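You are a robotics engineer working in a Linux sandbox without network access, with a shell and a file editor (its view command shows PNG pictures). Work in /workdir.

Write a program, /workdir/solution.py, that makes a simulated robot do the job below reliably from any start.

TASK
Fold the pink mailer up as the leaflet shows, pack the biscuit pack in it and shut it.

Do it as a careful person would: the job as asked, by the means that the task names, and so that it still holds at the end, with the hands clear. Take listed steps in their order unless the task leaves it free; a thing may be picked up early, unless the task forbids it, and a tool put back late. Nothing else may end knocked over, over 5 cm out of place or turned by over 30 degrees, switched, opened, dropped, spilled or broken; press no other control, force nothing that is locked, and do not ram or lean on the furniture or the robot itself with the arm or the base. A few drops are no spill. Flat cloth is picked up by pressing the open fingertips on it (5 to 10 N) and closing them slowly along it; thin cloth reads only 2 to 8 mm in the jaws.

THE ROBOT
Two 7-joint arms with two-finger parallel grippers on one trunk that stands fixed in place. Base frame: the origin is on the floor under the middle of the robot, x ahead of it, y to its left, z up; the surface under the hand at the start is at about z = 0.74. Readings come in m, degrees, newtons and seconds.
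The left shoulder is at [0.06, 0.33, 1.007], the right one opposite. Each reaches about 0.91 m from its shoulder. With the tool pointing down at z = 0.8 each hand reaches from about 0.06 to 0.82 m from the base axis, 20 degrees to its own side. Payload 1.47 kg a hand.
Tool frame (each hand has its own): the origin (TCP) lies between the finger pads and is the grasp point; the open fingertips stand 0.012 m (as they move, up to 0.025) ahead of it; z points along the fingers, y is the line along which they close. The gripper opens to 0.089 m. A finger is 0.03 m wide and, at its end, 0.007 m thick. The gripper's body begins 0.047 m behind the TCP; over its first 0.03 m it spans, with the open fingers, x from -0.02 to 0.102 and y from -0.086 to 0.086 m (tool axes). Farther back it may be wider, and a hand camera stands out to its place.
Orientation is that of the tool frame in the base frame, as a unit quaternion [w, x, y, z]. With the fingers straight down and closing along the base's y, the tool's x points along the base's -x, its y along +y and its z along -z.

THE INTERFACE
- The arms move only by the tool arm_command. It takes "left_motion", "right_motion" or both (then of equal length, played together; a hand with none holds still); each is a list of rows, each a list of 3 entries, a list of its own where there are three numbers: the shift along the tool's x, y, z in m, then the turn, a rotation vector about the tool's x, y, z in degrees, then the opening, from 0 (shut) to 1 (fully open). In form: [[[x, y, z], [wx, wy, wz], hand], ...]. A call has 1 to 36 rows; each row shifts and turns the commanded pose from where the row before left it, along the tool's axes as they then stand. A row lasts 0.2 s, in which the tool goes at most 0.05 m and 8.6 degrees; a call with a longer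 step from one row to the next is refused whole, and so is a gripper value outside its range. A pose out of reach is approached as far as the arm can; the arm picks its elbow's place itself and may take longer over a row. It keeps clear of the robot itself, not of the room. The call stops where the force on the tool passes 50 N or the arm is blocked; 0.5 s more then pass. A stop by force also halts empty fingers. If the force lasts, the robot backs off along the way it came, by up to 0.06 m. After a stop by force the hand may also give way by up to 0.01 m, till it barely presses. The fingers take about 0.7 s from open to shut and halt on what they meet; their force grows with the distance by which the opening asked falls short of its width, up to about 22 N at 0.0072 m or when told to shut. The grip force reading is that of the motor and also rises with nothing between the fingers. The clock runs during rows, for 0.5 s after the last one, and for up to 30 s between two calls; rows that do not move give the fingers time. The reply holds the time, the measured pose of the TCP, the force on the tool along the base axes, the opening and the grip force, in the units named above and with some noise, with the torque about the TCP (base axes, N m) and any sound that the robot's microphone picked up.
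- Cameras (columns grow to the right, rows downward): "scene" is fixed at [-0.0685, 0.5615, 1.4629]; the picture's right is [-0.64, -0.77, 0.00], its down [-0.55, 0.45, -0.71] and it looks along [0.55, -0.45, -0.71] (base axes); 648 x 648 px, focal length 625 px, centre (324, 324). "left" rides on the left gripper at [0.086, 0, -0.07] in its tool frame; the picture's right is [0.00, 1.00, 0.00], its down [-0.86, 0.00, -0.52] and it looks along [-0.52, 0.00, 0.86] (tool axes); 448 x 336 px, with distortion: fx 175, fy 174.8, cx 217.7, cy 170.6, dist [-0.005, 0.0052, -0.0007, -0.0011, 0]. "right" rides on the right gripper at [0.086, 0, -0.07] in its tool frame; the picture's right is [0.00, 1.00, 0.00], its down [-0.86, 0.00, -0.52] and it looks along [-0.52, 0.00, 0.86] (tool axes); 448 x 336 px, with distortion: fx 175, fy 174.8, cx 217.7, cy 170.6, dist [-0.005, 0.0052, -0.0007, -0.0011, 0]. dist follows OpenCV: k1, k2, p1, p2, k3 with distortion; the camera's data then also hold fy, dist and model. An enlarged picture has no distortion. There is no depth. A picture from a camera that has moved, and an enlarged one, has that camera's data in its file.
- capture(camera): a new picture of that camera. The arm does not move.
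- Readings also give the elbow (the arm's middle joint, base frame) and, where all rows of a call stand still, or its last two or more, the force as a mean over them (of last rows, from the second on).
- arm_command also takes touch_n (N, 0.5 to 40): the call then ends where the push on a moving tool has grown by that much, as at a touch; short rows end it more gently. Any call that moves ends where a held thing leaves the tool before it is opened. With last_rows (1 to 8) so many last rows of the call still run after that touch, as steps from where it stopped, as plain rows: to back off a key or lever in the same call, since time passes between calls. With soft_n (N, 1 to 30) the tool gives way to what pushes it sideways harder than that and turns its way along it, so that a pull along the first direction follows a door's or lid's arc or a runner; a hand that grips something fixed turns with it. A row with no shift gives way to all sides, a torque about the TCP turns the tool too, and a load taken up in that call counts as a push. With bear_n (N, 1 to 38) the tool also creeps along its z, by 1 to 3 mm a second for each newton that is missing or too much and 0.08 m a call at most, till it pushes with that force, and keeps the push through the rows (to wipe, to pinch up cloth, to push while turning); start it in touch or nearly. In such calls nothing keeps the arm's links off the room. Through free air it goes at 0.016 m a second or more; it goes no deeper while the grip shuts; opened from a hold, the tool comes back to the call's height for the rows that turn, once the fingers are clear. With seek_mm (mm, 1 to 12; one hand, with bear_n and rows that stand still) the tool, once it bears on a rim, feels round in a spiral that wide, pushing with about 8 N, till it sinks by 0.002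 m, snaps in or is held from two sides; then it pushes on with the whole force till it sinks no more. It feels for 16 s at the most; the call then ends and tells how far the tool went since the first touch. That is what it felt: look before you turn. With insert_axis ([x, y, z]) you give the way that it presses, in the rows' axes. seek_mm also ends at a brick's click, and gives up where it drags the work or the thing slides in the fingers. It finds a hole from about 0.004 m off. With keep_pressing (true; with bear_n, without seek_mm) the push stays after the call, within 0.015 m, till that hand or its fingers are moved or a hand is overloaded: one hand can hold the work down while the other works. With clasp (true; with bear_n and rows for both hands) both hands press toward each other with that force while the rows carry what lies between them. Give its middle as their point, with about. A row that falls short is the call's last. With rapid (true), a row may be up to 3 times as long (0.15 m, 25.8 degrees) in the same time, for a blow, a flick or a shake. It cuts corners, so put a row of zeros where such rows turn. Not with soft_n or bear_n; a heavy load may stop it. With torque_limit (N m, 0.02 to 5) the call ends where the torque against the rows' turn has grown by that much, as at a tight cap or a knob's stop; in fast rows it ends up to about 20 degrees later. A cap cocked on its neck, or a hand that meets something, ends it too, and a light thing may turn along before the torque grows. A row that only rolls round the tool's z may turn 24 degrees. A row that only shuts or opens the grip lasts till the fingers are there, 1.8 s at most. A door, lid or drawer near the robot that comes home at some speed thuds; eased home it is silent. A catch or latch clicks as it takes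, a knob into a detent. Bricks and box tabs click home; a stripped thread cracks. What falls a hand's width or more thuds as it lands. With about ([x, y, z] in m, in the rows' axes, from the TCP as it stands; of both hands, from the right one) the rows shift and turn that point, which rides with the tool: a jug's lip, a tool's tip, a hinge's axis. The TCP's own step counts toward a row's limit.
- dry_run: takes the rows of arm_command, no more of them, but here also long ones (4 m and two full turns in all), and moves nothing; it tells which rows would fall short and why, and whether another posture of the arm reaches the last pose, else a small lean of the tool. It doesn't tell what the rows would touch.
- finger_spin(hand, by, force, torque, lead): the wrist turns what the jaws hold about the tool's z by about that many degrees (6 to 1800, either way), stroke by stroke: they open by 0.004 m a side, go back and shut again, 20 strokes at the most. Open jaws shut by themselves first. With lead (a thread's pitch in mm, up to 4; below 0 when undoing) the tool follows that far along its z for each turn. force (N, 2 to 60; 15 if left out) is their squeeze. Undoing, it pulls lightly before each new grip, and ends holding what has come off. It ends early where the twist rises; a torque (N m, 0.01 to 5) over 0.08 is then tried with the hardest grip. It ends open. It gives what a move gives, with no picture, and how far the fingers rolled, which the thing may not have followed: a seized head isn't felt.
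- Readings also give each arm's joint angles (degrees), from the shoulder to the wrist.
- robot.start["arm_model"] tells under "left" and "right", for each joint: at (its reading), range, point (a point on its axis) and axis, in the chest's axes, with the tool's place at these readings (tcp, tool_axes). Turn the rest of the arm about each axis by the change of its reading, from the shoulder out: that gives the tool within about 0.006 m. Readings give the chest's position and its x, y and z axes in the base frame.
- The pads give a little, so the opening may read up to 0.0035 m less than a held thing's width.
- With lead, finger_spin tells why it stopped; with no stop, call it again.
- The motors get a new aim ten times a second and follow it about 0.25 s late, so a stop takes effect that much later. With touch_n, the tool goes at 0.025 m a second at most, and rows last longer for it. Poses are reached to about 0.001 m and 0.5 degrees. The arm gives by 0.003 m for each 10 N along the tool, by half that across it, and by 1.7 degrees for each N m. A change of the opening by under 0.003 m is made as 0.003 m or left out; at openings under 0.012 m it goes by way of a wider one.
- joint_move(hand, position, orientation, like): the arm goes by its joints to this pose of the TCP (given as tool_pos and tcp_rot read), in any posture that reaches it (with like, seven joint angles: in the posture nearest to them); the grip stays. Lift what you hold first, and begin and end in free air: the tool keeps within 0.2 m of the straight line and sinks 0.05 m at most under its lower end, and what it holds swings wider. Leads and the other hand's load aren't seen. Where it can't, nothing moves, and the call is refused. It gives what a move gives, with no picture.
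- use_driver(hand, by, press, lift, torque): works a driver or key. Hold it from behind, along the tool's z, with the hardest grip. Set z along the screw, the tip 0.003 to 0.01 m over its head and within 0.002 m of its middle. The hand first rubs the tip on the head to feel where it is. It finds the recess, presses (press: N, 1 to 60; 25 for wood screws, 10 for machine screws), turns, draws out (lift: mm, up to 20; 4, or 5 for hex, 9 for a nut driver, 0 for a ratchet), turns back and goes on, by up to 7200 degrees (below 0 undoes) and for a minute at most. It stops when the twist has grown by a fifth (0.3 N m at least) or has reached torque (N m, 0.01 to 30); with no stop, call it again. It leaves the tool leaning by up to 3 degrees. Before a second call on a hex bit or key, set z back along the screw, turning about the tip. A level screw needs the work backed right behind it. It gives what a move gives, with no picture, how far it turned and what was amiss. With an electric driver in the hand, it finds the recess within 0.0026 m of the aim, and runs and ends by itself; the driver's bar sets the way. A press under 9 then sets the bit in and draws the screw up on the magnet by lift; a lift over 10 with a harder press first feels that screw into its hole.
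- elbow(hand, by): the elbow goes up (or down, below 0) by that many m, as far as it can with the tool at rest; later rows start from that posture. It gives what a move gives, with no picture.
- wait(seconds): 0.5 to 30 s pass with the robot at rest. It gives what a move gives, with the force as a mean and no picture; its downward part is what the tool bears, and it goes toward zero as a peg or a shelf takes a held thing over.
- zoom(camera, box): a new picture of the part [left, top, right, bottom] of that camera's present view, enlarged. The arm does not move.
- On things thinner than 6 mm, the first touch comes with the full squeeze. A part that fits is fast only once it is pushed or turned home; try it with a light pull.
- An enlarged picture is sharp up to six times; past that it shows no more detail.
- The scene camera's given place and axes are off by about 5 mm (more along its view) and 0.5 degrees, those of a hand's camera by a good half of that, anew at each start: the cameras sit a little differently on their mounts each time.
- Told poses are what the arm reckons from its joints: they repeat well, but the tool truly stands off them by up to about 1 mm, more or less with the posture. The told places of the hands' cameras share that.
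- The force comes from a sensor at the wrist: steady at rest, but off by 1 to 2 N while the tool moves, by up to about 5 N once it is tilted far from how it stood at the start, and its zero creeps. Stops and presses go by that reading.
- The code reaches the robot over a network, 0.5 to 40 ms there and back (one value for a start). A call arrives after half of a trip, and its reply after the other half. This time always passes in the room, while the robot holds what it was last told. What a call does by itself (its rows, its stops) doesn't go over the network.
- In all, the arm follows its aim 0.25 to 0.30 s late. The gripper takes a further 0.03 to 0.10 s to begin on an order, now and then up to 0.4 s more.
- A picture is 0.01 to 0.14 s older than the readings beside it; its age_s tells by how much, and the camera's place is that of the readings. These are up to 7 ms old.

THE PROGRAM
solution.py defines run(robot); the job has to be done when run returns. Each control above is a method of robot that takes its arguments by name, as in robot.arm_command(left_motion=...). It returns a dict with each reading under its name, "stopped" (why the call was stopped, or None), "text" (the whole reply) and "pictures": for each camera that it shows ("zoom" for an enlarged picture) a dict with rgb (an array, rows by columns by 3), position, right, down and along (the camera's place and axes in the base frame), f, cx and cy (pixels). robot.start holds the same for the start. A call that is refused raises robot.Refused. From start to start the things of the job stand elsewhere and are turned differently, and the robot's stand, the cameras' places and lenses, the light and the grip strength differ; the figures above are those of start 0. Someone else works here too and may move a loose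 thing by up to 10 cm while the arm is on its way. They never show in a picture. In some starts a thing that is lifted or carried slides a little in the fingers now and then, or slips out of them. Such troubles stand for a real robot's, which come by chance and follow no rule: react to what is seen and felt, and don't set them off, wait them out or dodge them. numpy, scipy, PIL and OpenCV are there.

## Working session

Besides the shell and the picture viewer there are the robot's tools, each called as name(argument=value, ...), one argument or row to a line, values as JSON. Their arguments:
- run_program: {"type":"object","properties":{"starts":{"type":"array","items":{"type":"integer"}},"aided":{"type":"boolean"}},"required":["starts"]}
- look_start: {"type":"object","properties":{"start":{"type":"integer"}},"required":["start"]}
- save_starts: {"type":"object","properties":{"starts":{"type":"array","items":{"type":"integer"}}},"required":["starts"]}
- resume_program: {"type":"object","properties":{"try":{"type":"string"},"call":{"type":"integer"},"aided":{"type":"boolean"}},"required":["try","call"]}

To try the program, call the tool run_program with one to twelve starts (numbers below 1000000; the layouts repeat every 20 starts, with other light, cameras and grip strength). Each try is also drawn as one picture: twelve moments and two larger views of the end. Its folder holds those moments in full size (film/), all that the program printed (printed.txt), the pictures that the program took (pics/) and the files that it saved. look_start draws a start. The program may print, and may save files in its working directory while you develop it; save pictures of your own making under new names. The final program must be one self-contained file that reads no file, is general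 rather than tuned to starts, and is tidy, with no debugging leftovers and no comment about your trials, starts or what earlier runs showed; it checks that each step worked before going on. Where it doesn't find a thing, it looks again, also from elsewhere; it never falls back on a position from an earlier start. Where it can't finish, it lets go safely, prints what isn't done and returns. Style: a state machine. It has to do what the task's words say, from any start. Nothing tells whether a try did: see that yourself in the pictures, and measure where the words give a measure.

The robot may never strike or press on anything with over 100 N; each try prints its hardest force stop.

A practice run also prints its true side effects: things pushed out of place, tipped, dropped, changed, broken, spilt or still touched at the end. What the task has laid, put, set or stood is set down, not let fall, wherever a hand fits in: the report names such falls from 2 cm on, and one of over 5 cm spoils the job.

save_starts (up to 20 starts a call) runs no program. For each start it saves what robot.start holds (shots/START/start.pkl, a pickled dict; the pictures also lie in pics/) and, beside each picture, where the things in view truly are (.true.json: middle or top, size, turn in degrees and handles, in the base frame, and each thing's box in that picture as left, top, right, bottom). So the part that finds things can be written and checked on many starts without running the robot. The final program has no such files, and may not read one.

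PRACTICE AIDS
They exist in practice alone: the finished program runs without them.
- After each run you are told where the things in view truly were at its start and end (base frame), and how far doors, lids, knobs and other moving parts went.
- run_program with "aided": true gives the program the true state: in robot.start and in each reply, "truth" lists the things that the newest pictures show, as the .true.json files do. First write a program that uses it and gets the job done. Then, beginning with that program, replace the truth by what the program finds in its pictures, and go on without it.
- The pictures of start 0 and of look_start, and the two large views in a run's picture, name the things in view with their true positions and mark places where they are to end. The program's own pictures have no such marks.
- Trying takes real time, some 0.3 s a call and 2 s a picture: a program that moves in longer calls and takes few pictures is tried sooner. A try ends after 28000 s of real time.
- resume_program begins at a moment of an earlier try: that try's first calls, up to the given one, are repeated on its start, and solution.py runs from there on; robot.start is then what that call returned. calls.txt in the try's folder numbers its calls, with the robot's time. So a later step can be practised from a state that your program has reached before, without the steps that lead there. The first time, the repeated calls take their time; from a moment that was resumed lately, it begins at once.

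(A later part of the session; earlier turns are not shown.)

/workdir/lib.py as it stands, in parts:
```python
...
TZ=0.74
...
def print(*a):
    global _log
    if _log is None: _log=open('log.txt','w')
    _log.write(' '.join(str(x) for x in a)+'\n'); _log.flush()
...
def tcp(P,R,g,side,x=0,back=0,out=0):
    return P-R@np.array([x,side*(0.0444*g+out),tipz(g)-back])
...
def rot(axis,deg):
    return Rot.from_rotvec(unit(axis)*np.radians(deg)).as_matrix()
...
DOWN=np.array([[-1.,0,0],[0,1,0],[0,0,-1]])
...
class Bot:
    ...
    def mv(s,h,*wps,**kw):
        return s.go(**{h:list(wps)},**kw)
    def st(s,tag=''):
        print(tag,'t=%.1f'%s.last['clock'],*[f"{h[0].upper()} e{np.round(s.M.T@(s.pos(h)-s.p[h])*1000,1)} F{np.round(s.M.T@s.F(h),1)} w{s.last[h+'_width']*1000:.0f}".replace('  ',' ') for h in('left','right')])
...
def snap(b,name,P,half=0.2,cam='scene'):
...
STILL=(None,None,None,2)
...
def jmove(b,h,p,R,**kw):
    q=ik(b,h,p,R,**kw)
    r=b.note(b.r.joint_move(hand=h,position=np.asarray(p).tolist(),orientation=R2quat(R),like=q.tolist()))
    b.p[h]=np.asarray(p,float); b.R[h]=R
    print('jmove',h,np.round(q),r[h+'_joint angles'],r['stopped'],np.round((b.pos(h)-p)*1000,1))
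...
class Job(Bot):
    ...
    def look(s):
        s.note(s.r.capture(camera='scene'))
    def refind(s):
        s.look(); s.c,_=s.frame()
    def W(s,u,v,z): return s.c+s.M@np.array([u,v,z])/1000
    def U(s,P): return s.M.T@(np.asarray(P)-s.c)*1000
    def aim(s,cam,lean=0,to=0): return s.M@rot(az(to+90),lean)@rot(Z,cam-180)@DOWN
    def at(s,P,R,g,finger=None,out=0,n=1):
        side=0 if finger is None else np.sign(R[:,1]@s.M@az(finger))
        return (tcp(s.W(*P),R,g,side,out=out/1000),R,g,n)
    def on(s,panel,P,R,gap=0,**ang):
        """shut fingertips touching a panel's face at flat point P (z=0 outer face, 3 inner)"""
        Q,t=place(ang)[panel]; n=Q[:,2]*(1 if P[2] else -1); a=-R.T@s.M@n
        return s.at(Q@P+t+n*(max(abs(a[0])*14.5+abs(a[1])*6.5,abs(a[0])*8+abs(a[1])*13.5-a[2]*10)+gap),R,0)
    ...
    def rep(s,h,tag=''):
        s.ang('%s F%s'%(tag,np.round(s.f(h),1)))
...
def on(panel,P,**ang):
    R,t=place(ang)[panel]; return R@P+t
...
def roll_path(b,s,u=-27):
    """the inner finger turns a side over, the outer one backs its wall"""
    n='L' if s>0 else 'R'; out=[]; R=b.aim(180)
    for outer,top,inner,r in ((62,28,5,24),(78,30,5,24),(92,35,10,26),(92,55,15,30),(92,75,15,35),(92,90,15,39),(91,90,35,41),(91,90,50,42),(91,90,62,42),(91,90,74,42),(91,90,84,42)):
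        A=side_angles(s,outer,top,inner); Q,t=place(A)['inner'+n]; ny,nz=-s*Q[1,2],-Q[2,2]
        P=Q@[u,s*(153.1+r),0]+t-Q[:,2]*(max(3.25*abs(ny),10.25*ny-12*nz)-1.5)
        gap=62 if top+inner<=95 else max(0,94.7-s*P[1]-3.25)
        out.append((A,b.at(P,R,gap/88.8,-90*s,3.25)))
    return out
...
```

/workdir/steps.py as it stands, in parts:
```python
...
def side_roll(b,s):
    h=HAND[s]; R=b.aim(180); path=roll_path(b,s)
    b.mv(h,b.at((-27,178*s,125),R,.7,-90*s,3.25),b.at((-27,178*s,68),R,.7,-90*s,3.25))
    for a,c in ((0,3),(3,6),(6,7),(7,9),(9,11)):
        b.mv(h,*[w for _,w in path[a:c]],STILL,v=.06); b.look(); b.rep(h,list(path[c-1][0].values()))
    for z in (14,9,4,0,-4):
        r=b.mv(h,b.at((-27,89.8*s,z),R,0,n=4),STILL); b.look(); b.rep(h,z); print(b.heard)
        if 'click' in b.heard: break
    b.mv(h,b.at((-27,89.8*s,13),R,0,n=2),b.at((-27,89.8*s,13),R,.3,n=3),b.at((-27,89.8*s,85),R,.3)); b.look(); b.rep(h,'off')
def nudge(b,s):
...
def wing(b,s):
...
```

resume_program(
  try="037_start19",
  call=125,
  aided=true,
)

```text
start 19: the program ran to its end; ended at 323 s after 80 calls; force stops 0; side effects: mailer front is still touched; picture: runs/038_start19/film.png
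truly, at the start (base frame, m): pink mailer middle [0.385, 0.194, 0.741], turned -94.0 degrees; biscuit pack middle [0.545, -0.118, 0.75], turned 140.0 degrees; pink mailer inside top [0.389, 0.194, 0.743], turned -94.0 degrees; pink mailer left inner wall middle [0.397, 0.373, 0.741], turned to 0.0 degrees (shut 90.0, open 0.0); pink mailer left wall top middle [0.395, 0.344, 0.741], turned to 0.0 degrees (shut 90.0, open 0.0); pink mailer left back ear middle [0.47, 0.301, 0.741], turned to 0.0 degrees (shut 90.0, open 0.0); pink mailer left outer wall middle [0.393, 0.314, 0.741], turned to -0.0 degrees (shut 90.0, open 0.0); pink mailer left lid wing middle [0.548, 0.285, 0.741], turned to 0.0 degrees (shut 90.0, open 0.0); pink mailer left front ear middle [0.315, 0.312, 0.741], turned to -0.0 degrees (shut 90.0, open 0.0); pink mailer right inner wall middle [0.373, 0.015, 0.741], turned to 0.0 degrees (shut 90.0, open 0.0); pink mailer back wall middle [0.464, 0.189, 0.741], turned to -0.0 degrees (shut 90.0, open 0.0); pink mailer right wall top middle [0.375, 0.045, 0.741], turned to 0.0 degrees (shut 90.0, open 0.0); pink mailer lid middle [0.541, 0.184, 0.741], turned to -0.0 degrees (shut 90.0, open 0.0); pink mailer right outer wall middle [0.377, 0.074, 0.741], turned to -0.0 degrees (shut 90.0, open 0.0); pink mailer right back ear middle [0.455, 0.077, 0.741], turned to 0.0 degrees (shut 90.0, open 0.0); pink mailer tuck flap middle [0.615, 0.179, 0.741], turned to -0.0 degrees (shut 90.0, open 0.0)
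truly, at the end (base frame, m): pink mailer middle [0.438, 0.201, 0.743], turned -115.0 degrees; biscuit pack middle [0.545, -0.118, 0.75], turned 140.0 degrees; pink mailer inside top [0.442, 0.199, 0.744], turned -115.0 degrees; pink mailer left front ear middle [0.449, 0.295, 0.767], turned to 89.5 degrees (shut 90.0, open 0.0); pink mailer front wall middle [0.391, 0.223, 0.769], turned to 89.9 degrees (shut 90.0, open 0.0); pink mailer left inner wall middle [0.475, 0.279, 0.769], turned to 96.7 degrees (shut 90.0, open 0.0); pink mailer left wall top middle [0.476, 0.283, 0.795], turned to 82.5 degrees (shut 90.0, open 0.0); pink mailer left outer wall middle [0.478, 0.286, 0.768], turned to 89.5 degrees (shut 90.0, open 0.0); pink mailer right lid wing middle [0.432, 0.112, 0.848], turned to 83.5 degrees (shut 90.0, open 0.0); pink mailer left back ear middle [0.503, 0.27, 0.766], turned to 89.5 degrees (shut 90.0, open 0.0); pink mailer right wall top middle [0.386, 0.088, 0.79], turned to 59.8 degrees (shut 90.0, open 0.0); pink mailer left lid wing middle [0.501, 0.263, 0.846], turned to 91.9 degrees (shut 90.0, open 0.0); pink mailer right inner wall middle [0.397, 0.113, 0.797], turned to 57.6 degrees (shut 90.0, open 0.0); pink mailer back wall middle [0.485, 0.179, 0.769], turned to 91.1 degrees (shut 90.0, open 0.0); pink mailer right back ear middle [0.427, 0.107, 0.769], turned to 88.9 degrees (shut 90.0, open 0.0); pink mailer right outer wall middle [0.392, 0.101, 0.765], turned to 52.4 degrees (shut 90.0, open 0.0)
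truly, parts that move: pink mailer left inner wall turns from 90 (shut) to 0 (open) degrees: 0 at the start, 0 to 107.5 on the way, 96.7 at the end; pink mailer left wall top turns from 90 (shut) to 0 (open) degrees: 0 at the start, 0 to 98.1 on the way, 82.5 at the end; pink mailer left back ear turns from 90 (shut) to 0 (open) degrees: 0 at the start, 0 to 90 on the way, 89.5 at the end; pink mailer left outer wall turns from 90 (shut) to 0 (open) degrees: -0 at the start, -0 to 90.5 on the way, 89.5 at the end; pink mailer left lid wing turns from 90 (shut) to 0 (open) degrees: 0 at the start, 0 to 160.1 on the way, 91.9 at the end; pink mailer left front ear turns from 90 (shut) to 0 (open) degrees: -0 at the start, -0 to 90.9 on the way, 89.5 at the end; pink mailer right inner wall turns from 90 (shut) to 0 (open) degrees: 0 at the start, 0 to 89.7 on the way, 57.6 at the end; pink mailer back wall turns from 90 (shut) to 0 (open) degrees: -0 at the start, -0 to 91.5 on the way, 91.1 at the end
```

```bash
cd /workdir; cat $(ls -d runs/* | tail -1)/log.txt | sed -E 's/L(BE|FE|IW|OW|WT)=-?[0-9]+ //g'; tail -2 $(ls -d runs/* | tail -1)/calls.txt
```

```text
jmove left [ -7.  -5.  -0. 135.  19.  62.  47.] [-6.2, -5.0, -1.3, 135.1, 19.1, 62.2, 46.9] None [0.4 0.1 0.1]
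 t=221.1 L e[-0.1 0.2 -0.5] F[0.2 0.1 0. ] w3 R e[ 0.  0. -0.1] F[-0.6 -0.4 0.5] w3
swap F[ 0.3 -0.2  0.1] BW=90 FW=90 LLW=92 RFE=-10 RWT=1 ((0.438, 0.201, 0.742), -115.0, 0)
jmove right [  37.    4.   -0.  159.   -8.  -31. -109.] [40.3, 3.6, -3.0, 159.3, -8.4, -30.8, -108.6] None [ 0.1 -0.2  0.4]
bear F[-1.3 -0.2 -0.2] BW=90 FW=90 LLW=92 RBE=156 RFE=-10 RWT=1 ((0.439, 0.201, 0.742), -115.0, 0)
rest F[-0.8  0.6 -0.2] BW=90 FW=90 LLW=92 RBE=90 RFE=-10 RWT=1 ((0.438, 0.201, 0.742), -115.0, 0)
jmove right [ 61.  15.  -0. 117.   0.  48. -94.] [62.4, 14.9, -0.8, 117.3, 0.0, 47.6, -93.5] None [-0.3  0.3  0.1]
fear F[ 0.5 -0.4  0.1] BW=90 FW=90 LLW=92 RBE=90 RFE=163 RWT=1 
rest F[-0.1  0.3  0.3] BW=90 FW=90 LLW=92 RBE=90 RFE=94 RWT=1 
nudge F[-0.2  0.1  0.4] BW=91 FW=90 LLW=92 L=1 RBE=90 RFE=94 TF=1 
raised F[-0.4  0.1  0.2] BW=91 FW=90 LLW=92 L=1 RBE=90 RFE=94 RWT=1 ((0.438, 0.201, 0.749), -115.0, 0)
[0.363, 0.039, 0.75]
-1 -0.08452365234813988
0.5 -0.0
2.0 2.56770937716564
lowered F[ 0.1 -3.1  0. ] BW=91 FW=90 LLW=92 L=1 RBE=90 RFE=94 RIW=2 ROW=4 RWT=2 ((0.439, 0.203, 0.742), -115.0, 0)
[40, 24, 14] F[-0.1 -0.7 -0.2] BW=91 FW=90 LLW=92 RBE=90 RFE=94 RIW=11 ROW=41 RWT=25 ((0.439, 0.202, 0.742), -115.0, 0)
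[91, 48, 14] F[-0.2 -1.   1.6] FW=90 LLW=92 L=1 RFE=94 RIW=14 ROW=90 RWT=49 TF=1 
rest F[-0.2 -0.1  0.4] BW=91 FW=90 LLW=92 L=1 RIW=3 ROW=45 RWT=22 ((0.439, 0.201, 0.742), -115.0, 0)
[92, 35, 10] F[ 0.1 -1.3  1. ] BW=91 FW=90 LLW=92 RBE=90 RFE=94 RIW=9 ROW=90 RWT=39 ((0.439, 0.202, 0.742), -115.0, 0)
[92, 90, 15] F[ 0.  -0.3  2.1] FW=90 LLW=92 L=1 RBE=90 RFE=94 RIW=10 ROW=90 RWT=97 ((0.439, 0.201, 0.742), -115.0, 0)
[91, 90, 35] F[-0.2  0.1  2.9] BW=91 FW=90 LLW=92 RBE=90 RFE=93 RIW=23 ROW=90 RWT=99 
STOP stopped in row 4 (right hand): the held thing left the tool; the commanded pose is now the measured one
[91, 90, 62] F[-1.1 -0.9  3.2] BW=91 FW=90 LLW=92 RBE=90 RFE=93 RIW=51 ROW=90 RWT=99 ((0.438, 0.201, 0.742), -115.0, 0)
[91, 90, 84] F[-1.2 -1.7  9.7] BW=91 FW=90 LLW=92 RBE=89 RFE=90 RIW=78 ROW=89 RWT=87 ((0.439, 0.202, 0.742), -115.0, 0)
14 F[-0.4  0.7  9.1] BW=91 FW=90 LLW=92 RBE=89 RFE=90 RIW=81 ROW=89 RWT=85 ((0.438, 0.201, 0.742), -115.0, 0)

9 F[-1.2 -3.3 16.6] BW=91 FW=90 LLW=92 RBE=89 RFE=90 RIW=85 ROW=89 RWT=82 

4 F[-1.7 -7.6 25.3] BW=91 FW=90 LLW=92 RBE=90 RFE=90 RIW=88 ROW=90 RWT=79 

0 F[ -2.5 -12.   32.6] BW=91 FW=90 LLW=92 RBE=90 RFE=90 RIW=90 ROW=90 RWT=77 

-4 F[ -2.7 -13.7  35.5] BW=91 FW=90 LLW=92 RBE=90 RFE=90 RIW=90 ROW=90 RWT=77 

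off F[-0.   0.1  0.3] FW=90 LLW=92 L=1 RBE=89 RFE=89 RIW=55 ROW=57 RWT=56 
jmove right [  33.   -7.   -0.  150.  122.   33. -144.] [31.4, -7.3, 1.4, 150.4, 121.7, 32.7, -143.6] None [-0.   0.3 -0.1]
2 F[0.7 0.1 0.7] BW=91 FW=91 LLW=92 RBE=89 RIW=54 RLW=8 ROW=52 RWT=55 ((0.437, 0.201, 0.742), -116.0, 1)
4 F[ 1.3 -1.7  0. ] FW=91 LLW=92 RBE=89 RFE=89 RIW=56 RLW=23 ROW=52 RWT=59 ((0.438, 0.202, 0.743), -115.0, 2)
6 F[-0.6 -2.8 -0.6] FW=91 LLW=92 RBE=89 RFE=89 RIW=56 RLW=62 ROW=53 RWT=59 ((0.441, 0.203, 0.744), -114.0, 2)
8 F[ 1.6 -8.3  0.9] FW=90 LLW=92 RBE=89 RFE=89 RIW=57 RLW=97 ROW=54 RWT=60 ((0.443, 0.206, 0.743), -113.0, 0)
10 F[  3.8 -13.3   3. ] FW=90 LLW=92 RBE=89 RFE=89 RIW=57 RLW=141 ROW=54 RWT=60 ((0.446, 0.21, 0.743), -110.0, 1)
wing F[-0.7  0.7 -0.2] BW=91 FW=90 LLW=92 RBE=89 RIW=58 RLW=84 ROW=52 RWT=60 ((0.438, 0.201, 0.743), -115.0, 1)
204 322.8 s arm_command
205 322.8 s capture
```

```bash
cd /workdir
awk 'NR>=160 && NR<=190' runs/038_start19/calls.txt | tr '\n' '|'
python - <<'EOF'
s=open('lib.py').read()
s=s.replace("(91,90,50,42),(91,90,62,42),(91,90,74,42),(91,90,84,42)):","(91,90,50,42),(91,90,62,42),(91,90,72,38),(91,90,81,35)):")
open('lib.py','w').write(s)
s=open('steps.py').read()
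s=s.replace("for z in (14,9,4,0,-4):","for z in (21,14,10,6,2):").replace("b.at((-27,89.8*s,13),R,0,n=2),b.at((-27,89.8*s,13),R,.3,n=3)","b.at((-27,89.8*s,18),R,0,n=2),b.at((-27,89.8*s,18),R,.3,n=3)")
s=s.replace("b.look(); b.rep(h,z); print(b.heard)","b.look(); b.rep(h,z); print(b.heard,b.last[h+'_width'])").replace("(7,9),(9,11))","(7,9),(9,10),(10,11))")
open('steps.py','w').write(s)
EOF
cat > e.py <<'EOF'
def run(robot):
    b=Job(robot); b.g={'left':0,'right':.3}; b.refind()
    side_roll(b,-1); wing(b,-1)
EOF
./B
```

```text
160 273.9 s capture|161 277.0 s arm_command|162 277.1 s capture|163 280.4 s arm_command|164 280.4 s capture|165 281.8 s arm_command|166 284.9 s arm_command|167 285.0 s capture|168 287.2 s arm_command|169 287.2 s capture|170 288.4 s arm_command|171 288.4 s capture|172 289.4 s arm_command|173 290.3 s arm_command|174 290.4 s capture|175 291.7 s arm_command|176 291.7 s capture|177 293.5 s arm_command|178 293.5 s capture|179 295.3 s arm_command|180 295.3 s capture|181 297.1 s arm_command|182 297.1 s capture|183 298.9 s arm_command|184 298.9 s capture|185 300.7 s arm_command|186 300.8 s capture|187 303.1 s arm_command|188 303.1 s capture|189 304.4 s arm_command|190 307.8 s joint_move|
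```

resume_program(
  try="038_start19",
  call=164,
  aided=true,
)

```text
start 19: the program ran to its end; ended at 323 s after 42 calls; force stops 0; side effects: mailer front is still touched; picture: runs/039_start19/film.png
truly, at the start (base frame, m): pink mailer middle [0.385, 0.194, 0.741], turned -94.0 degrees; biscuit pack middle [0.545, -0.118, 0.75], turned 140.0 degrees; pink mailer inside top [0.389, 0.194, 0.743], turned -94.0 degrees; pink mailer left inner wall middle [0.397, 0.373, 0.741], turned to 0.0 degrees (shut 90.0, open 0.0); pink mailer left wall top middle [0.395, 0.344, 0.741], turned to 0.0 degrees (shut 90.0, open 0.0); pink mailer left back ear middle [0.47, 0.301, 0.741], turned to 0.0 degrees (shut 90.0, open 0.0); pink mailer left outer wall middle [0.393, 0.314, 0.741], turned to -0.0 degrees (shut 90.0, open 0.0); pink mailer left lid wing middle [0.548, 0.285, 0.741], turned to 0.0 degrees (shut 90.0, open 0.0); pink mailer left front ear middle [0.315, 0.312, 0.741], turned to -0.0 degrees (shut 90.0, open 0.0); pink mailer right inner wall middle [0.373, 0.015, 0.741], turned to 0.0 degrees (shut 90.0, open 0.0); pink mailer back wall middle [0.464, 0.189, 0.741], turned to -0.0 degrees (shut 90.0, open 0.0); pink mailer right wall top middle [0.375, 0.045, 0.741], turned to 0.0 degrees (shut 90.0, open 0.0); pink mailer lid middle [0.541, 0.184, 0.741], turned to -0.0 degrees (shut 90.0, open 0.0); pink mailer right outer wall middle [0.377, 0.074, 0.741], turned to -0.0 degrees (shut 90.0, open 0.0); pink mailer right back ear middle [0.455, 0.077, 0.741], turned to 0.0 degrees (shut 90.0, open 0.0); pink mailer tuck flap middle [0.615, 0.179, 0.741], turned to -0.0 degrees (shut 90.0, open 0.0)
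truly, at the end (base frame, m): pink mailer middle [0.439, 0.202, 0.742], turned -115.0 degrees; biscuit pack middle [0.545, -0.118, 0.75], turned 140.0 degrees; pink mailer inside top [0.443, 0.2, 0.744], turned -115.0 degrees; pink mailer front wall middle [0.391, 0.224, 0.768], turned to 89.9 degrees (shut 90.0, open 0.0); pink mailer left inner wall middle [0.475, 0.28, 0.77], turned to 96.7 degrees (shut 90.0, open 0.0); pink mailer left wall top middle [0.477, 0.283, 0.796], turned to 82.4 degrees (shut 90.0, open 0.0); pink mailer left outer wall middle [0.478, 0.287, 0.769], turned to 89.5 degrees (shut 90.0, open 0.0); pink mailer left back ear middle [0.504, 0.271, 0.768], turned to 89.5 degrees (shut 90.0, open 0.0); pink mailer right lid wing middle [0.435, 0.113, 0.847], turned to 91.0 degrees (shut 90.0, open 0.0); pink mailer left lid wing middle [0.504, 0.261, 0.847], turned to 91.8 degrees (shut 90.0, open 0.0); pink mailer right wall top middle [0.401, 0.12, 0.795], turned to 80.0 degrees (shut 90.0, open 0.0); pink mailer back wall middle [0.487, 0.18, 0.769], turned to 90.2 degrees (shut 90.0, open 0.0); pink mailer right outer wall middle [0.4, 0.117, 0.768], turned to 89.6 degrees (shut 90.0, open 0.0); pink mailer lid middle [0.487, 0.179, 0.846], turned to -0.9 degrees (shut 90.0, open 0.0); pink mailer right inner wall middle [0.403, 0.123, 0.77], turned to 99.1 degrees (shut 90.0, open 0.0); pink mailer tuck flap middle [0.487, 0.178, 0.92], turned to 1.1 degrees (shut 90.0, open 0.0)
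truly, parts that move: pink mailer left inner wall turns from 90 (shut) to 0 (open) degrees: 0 at the start, 0 to 96.8 on the way, 96.7 at the end; pink mailer left wall top turns from 90 (shut) to 0 (open) degrees: 0 at the start, 0 to 82.4 on the way, 82.4 at the end; pink mailer left back ear turns from 90 (shut) to 0 (open) degrees: 0 at the start, 0 to 89.5 on the way, 89.5 at the end; pink mailer left outer wall turns from 90 (shut) to 0 (open) degrees: -0 at the start, -0 to 89.5 on the way, 89.5 at the end; pink mailer left lid wing turns from 90 (shut) to 0 (open) degrees: 0 at the start, 0 to 91.9 on the way, 91.8 at the end; pink mailer left front ear turns from 90 (shut) to 0 (open) degrees: -0 at the start, -0 to 89.5 on the way, 89.5 at the end; pink mailer right inner wall turns from 90 (shut) to 0 (open) degrees: 0 at the start, 0 to 109.4 on the way, 99.1 at the end; pink mailer back wall turns from 90 (shut) to 0 (open) degrees: -0 at the start, -0 to 91.4 on the way, 90.2 at the end
```

```bash
cd /workdir; cat $(ls -d runs/* | tail -1)/log.txt | sed -E 's/L(BE|FE|IW|OW|WT)=-?[0-9]+ //g'; tail -2 $(ls -d runs/* | tail -1)/calls.txt
```

```text
[92, 35, 10] F[-0.3 -1.3  0.9] FW=90 LLW=92 RBE=90 RFE=94 RIW=9 ROW=90 RWT=40 ((0.439, 0.202, 0.742), -115.0, 0)
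[92, 90, 15] F[ 0.4 -2.5  3.3] FW=90 LLW=92 RBE=91 RFE=94 RIW=10 ROW=90 RWT=96 
STOP stopped in row 3 (right hand): the held thing left the tool; the commanded pose is now the measured one
[91, 90, 35] F[-0.3 -1.6  4.3] FW=90 LLW=92 RBE=93 RFE=93 RIW=24 ROW=90 RWT=99 
[91, 90, 62] F[ 0.4 -0.5  3.9] FW=90 LLW=92 RBE=92 RFE=93 RIW=52 ROW=90 RWT=99 ((0.439, 0.203, 0.742), -115.0, 0)
[91, 90, 72] F[-0.3  0.1  0.7] FW=90 LLW=92 RBE=90 RFE=90 RIW=63 ROW=89 RWT=97 ((0.439, 0.202, 0.742), -115.0, 0)
[91, 90, 81] F[-0.5  2.7 -0.4] FW=90 LLW=92 RBE=89 RFE=90 RIW=79 ROW=89 RWT=86 ((0.439, 0.201, 0.742), -115.0, 0)
21 F[0.2 0.1 0.4] FW=90 LLW=92 RBE=90 RFE=90 RIW=109 ROW=90 RWT=71 ((0.44, 0.202, 0.742), -115.0, 0)
 0.0092
14 F[-0.3 -5.  12.3] FW=90 LLW=92 RBE=90 RFE=90 RIW=109 ROW=90 RWT=71 ((0.44, 0.203, 0.742), -115.0, 0)
 0.0092
10 F[-1.  -9.  19.6] FW=90 LLW=92 RBE=90 RFE=90 RIW=109 ROW=90 RWT=71 
 0.0092
6 F[ -1.5 -12.2  25.3] FW=90 LLW=92 RBE=90 RFE=90 RIW=101 ROW=90 RWT=80 
heard: click, click 0.0095
off F[-0.4  0.3 -0.1] FW=90 LLW=92 RBE=90 RFE=90 RIW=99 ROW=90 RWT=80 ((0.439, 0.202, 0.742), -115.0, 0)
jmove right [  33.   -7.   -0.  150.  122.   33. -144.] [32.2, -7.2, 0.3, 150.5, 121.9, 33.2, -143.9] None [-0.2 -0.2  0.2]
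2 F[0.7 0.6 0.4] BW=91 FW=91 LLW=92 RBE=90 RIW=99 RLW=11 ROW=90 RWT=80 ((0.438, 0.202, 0.743), -115.0, 1)
4 F[ 0.7 -1.9 -0.2] FW=91 LLW=92 RBE=90 RFE=90 RIW=99 RLW=37 ROW=90 RWT=80 ((0.44, 0.203, 0.743), -115.0, 1)
6 F[ 0.3 -1.8 -1.1] FW=91 LLW=92 RBE=90 RIW=99 RLW=91 ROW=90 RWT=80 
8 F[-0.5 -1.9 -0.1] FW=90 L=1 RBE=90 RFE=90 RIW=99 RLW=129 ROW=90 RWT=80 ((0.44, 0.203, 0.742), -114.0, 0)
10 F[-0.1 -2.5  0. ] FW=90 LLW=92 RBE=90 RIW=99 RLW=158 ROW=90 RWT=80 
wing F[-0.9  0.6 -0.2] BW=90 FW=90 LLW=92 L=-1 RBE=90 RLW=91 ROW=90 RWT=80 ((0.439, 0.202, 0.742), -115.0, 0)
205 323.4 s arm_command
206 323.4 s capture
```

```bash
cd /workdir
cat >> steps.py <<'EOF'
def lid_back(b,top=-42):
    R=b.aim(180); b.refind()
    b.mv('right',(b.p['right']+b.M@[0,-.03,.06],None,0))
    jmove(b,'right',b.at((0,-130,215),R,0)[0],R)
    T=lambda t:b.at(on('tuck',(240,-50,3),back=90,lid=t)-[15,0,max(0,-t)*.2],R,0)
    b.mv('right',T(12),T(0),T(-12),T(-24),STILL,v=.1); b.look(); b.rep('right','half')
    b.mv('right',T(-34),T(top),STILL,v=.1); b.look(); b.rep('right','back'); b.st()
    b.mv('right',T(-30),T(-15),T(-3),b.at((30,-150,230),R,0),v=.12); b.look(); b.rep('right','rest')
def ungrab(b,h):
    R=b.R[h]; p=b.p[h]; s=1 if h=='left' else -1
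    b.mv(h,(p,R,.45,3),(p-R[:,2]*.08,),(p-R[:,2]*.1+b.M@[-.03,.12*s,.05],R,0)); b.refind(); b.rep(h,'free')
def pack(b):
    t=b.T['biscuit pack']; c=np.array(t['centre']); c[2]=TZ; hd=np.degrees(np.arctan2(b.M[1,0],b.M[0,0]))
    cam=(t['yaw']+180)%180+90
    if cam<90: cam+=180
    print(t,cam)
    R=rot(Z,cam-180)@DOWN; G=lambda z,g:(tcp(c+Z*z,R,.6,0),R,g)
    b.mv('right',G(.15,.9)); b.mv('right',G(.005,.9),G(.005,0)+(4,),STILL); b.st('grip')
    b.mv('right',G(.12,0),STILL); b.st('up')
    Q=b.aim(270); B=lambda u,v,z,g:(tcp(b.W(u,v,z),Q,.6,0),Q,g)
    b.mv('right',B(-20,-150,130,0),B(-10,0,100,0),B(-2,0,70,0),B(-2,0,20,0),STILL); b.look(); b.rep('right','in')
    b.mv('right',B(-2,0,7,0),STILL); b.look(); b.rep('right','down')
    b.mv('right',B(-2,0,7,.66)+(4,),STILL,B(-2,0,70,.66),B(-30,0,130,.66),B(-30,-150,200,.66)); b.refind(); b.rep('right','out'); print(b.U(b.T['biscuit pack']['centre']),b.T['biscuit pack']['yaw'])
EOF
cat > e.py <<'EOF'
def run(robot):
    b=Job(robot); b.g={'left':0,'right':.68}
    lid_back(b); ungrab(b,'left'); snap(b,'s1',b.W(0,0,50),.2); pack(b); snap(b,'s2',b.W(0,0,50),.2)
EOF
./B
```

```text
(no output)
```

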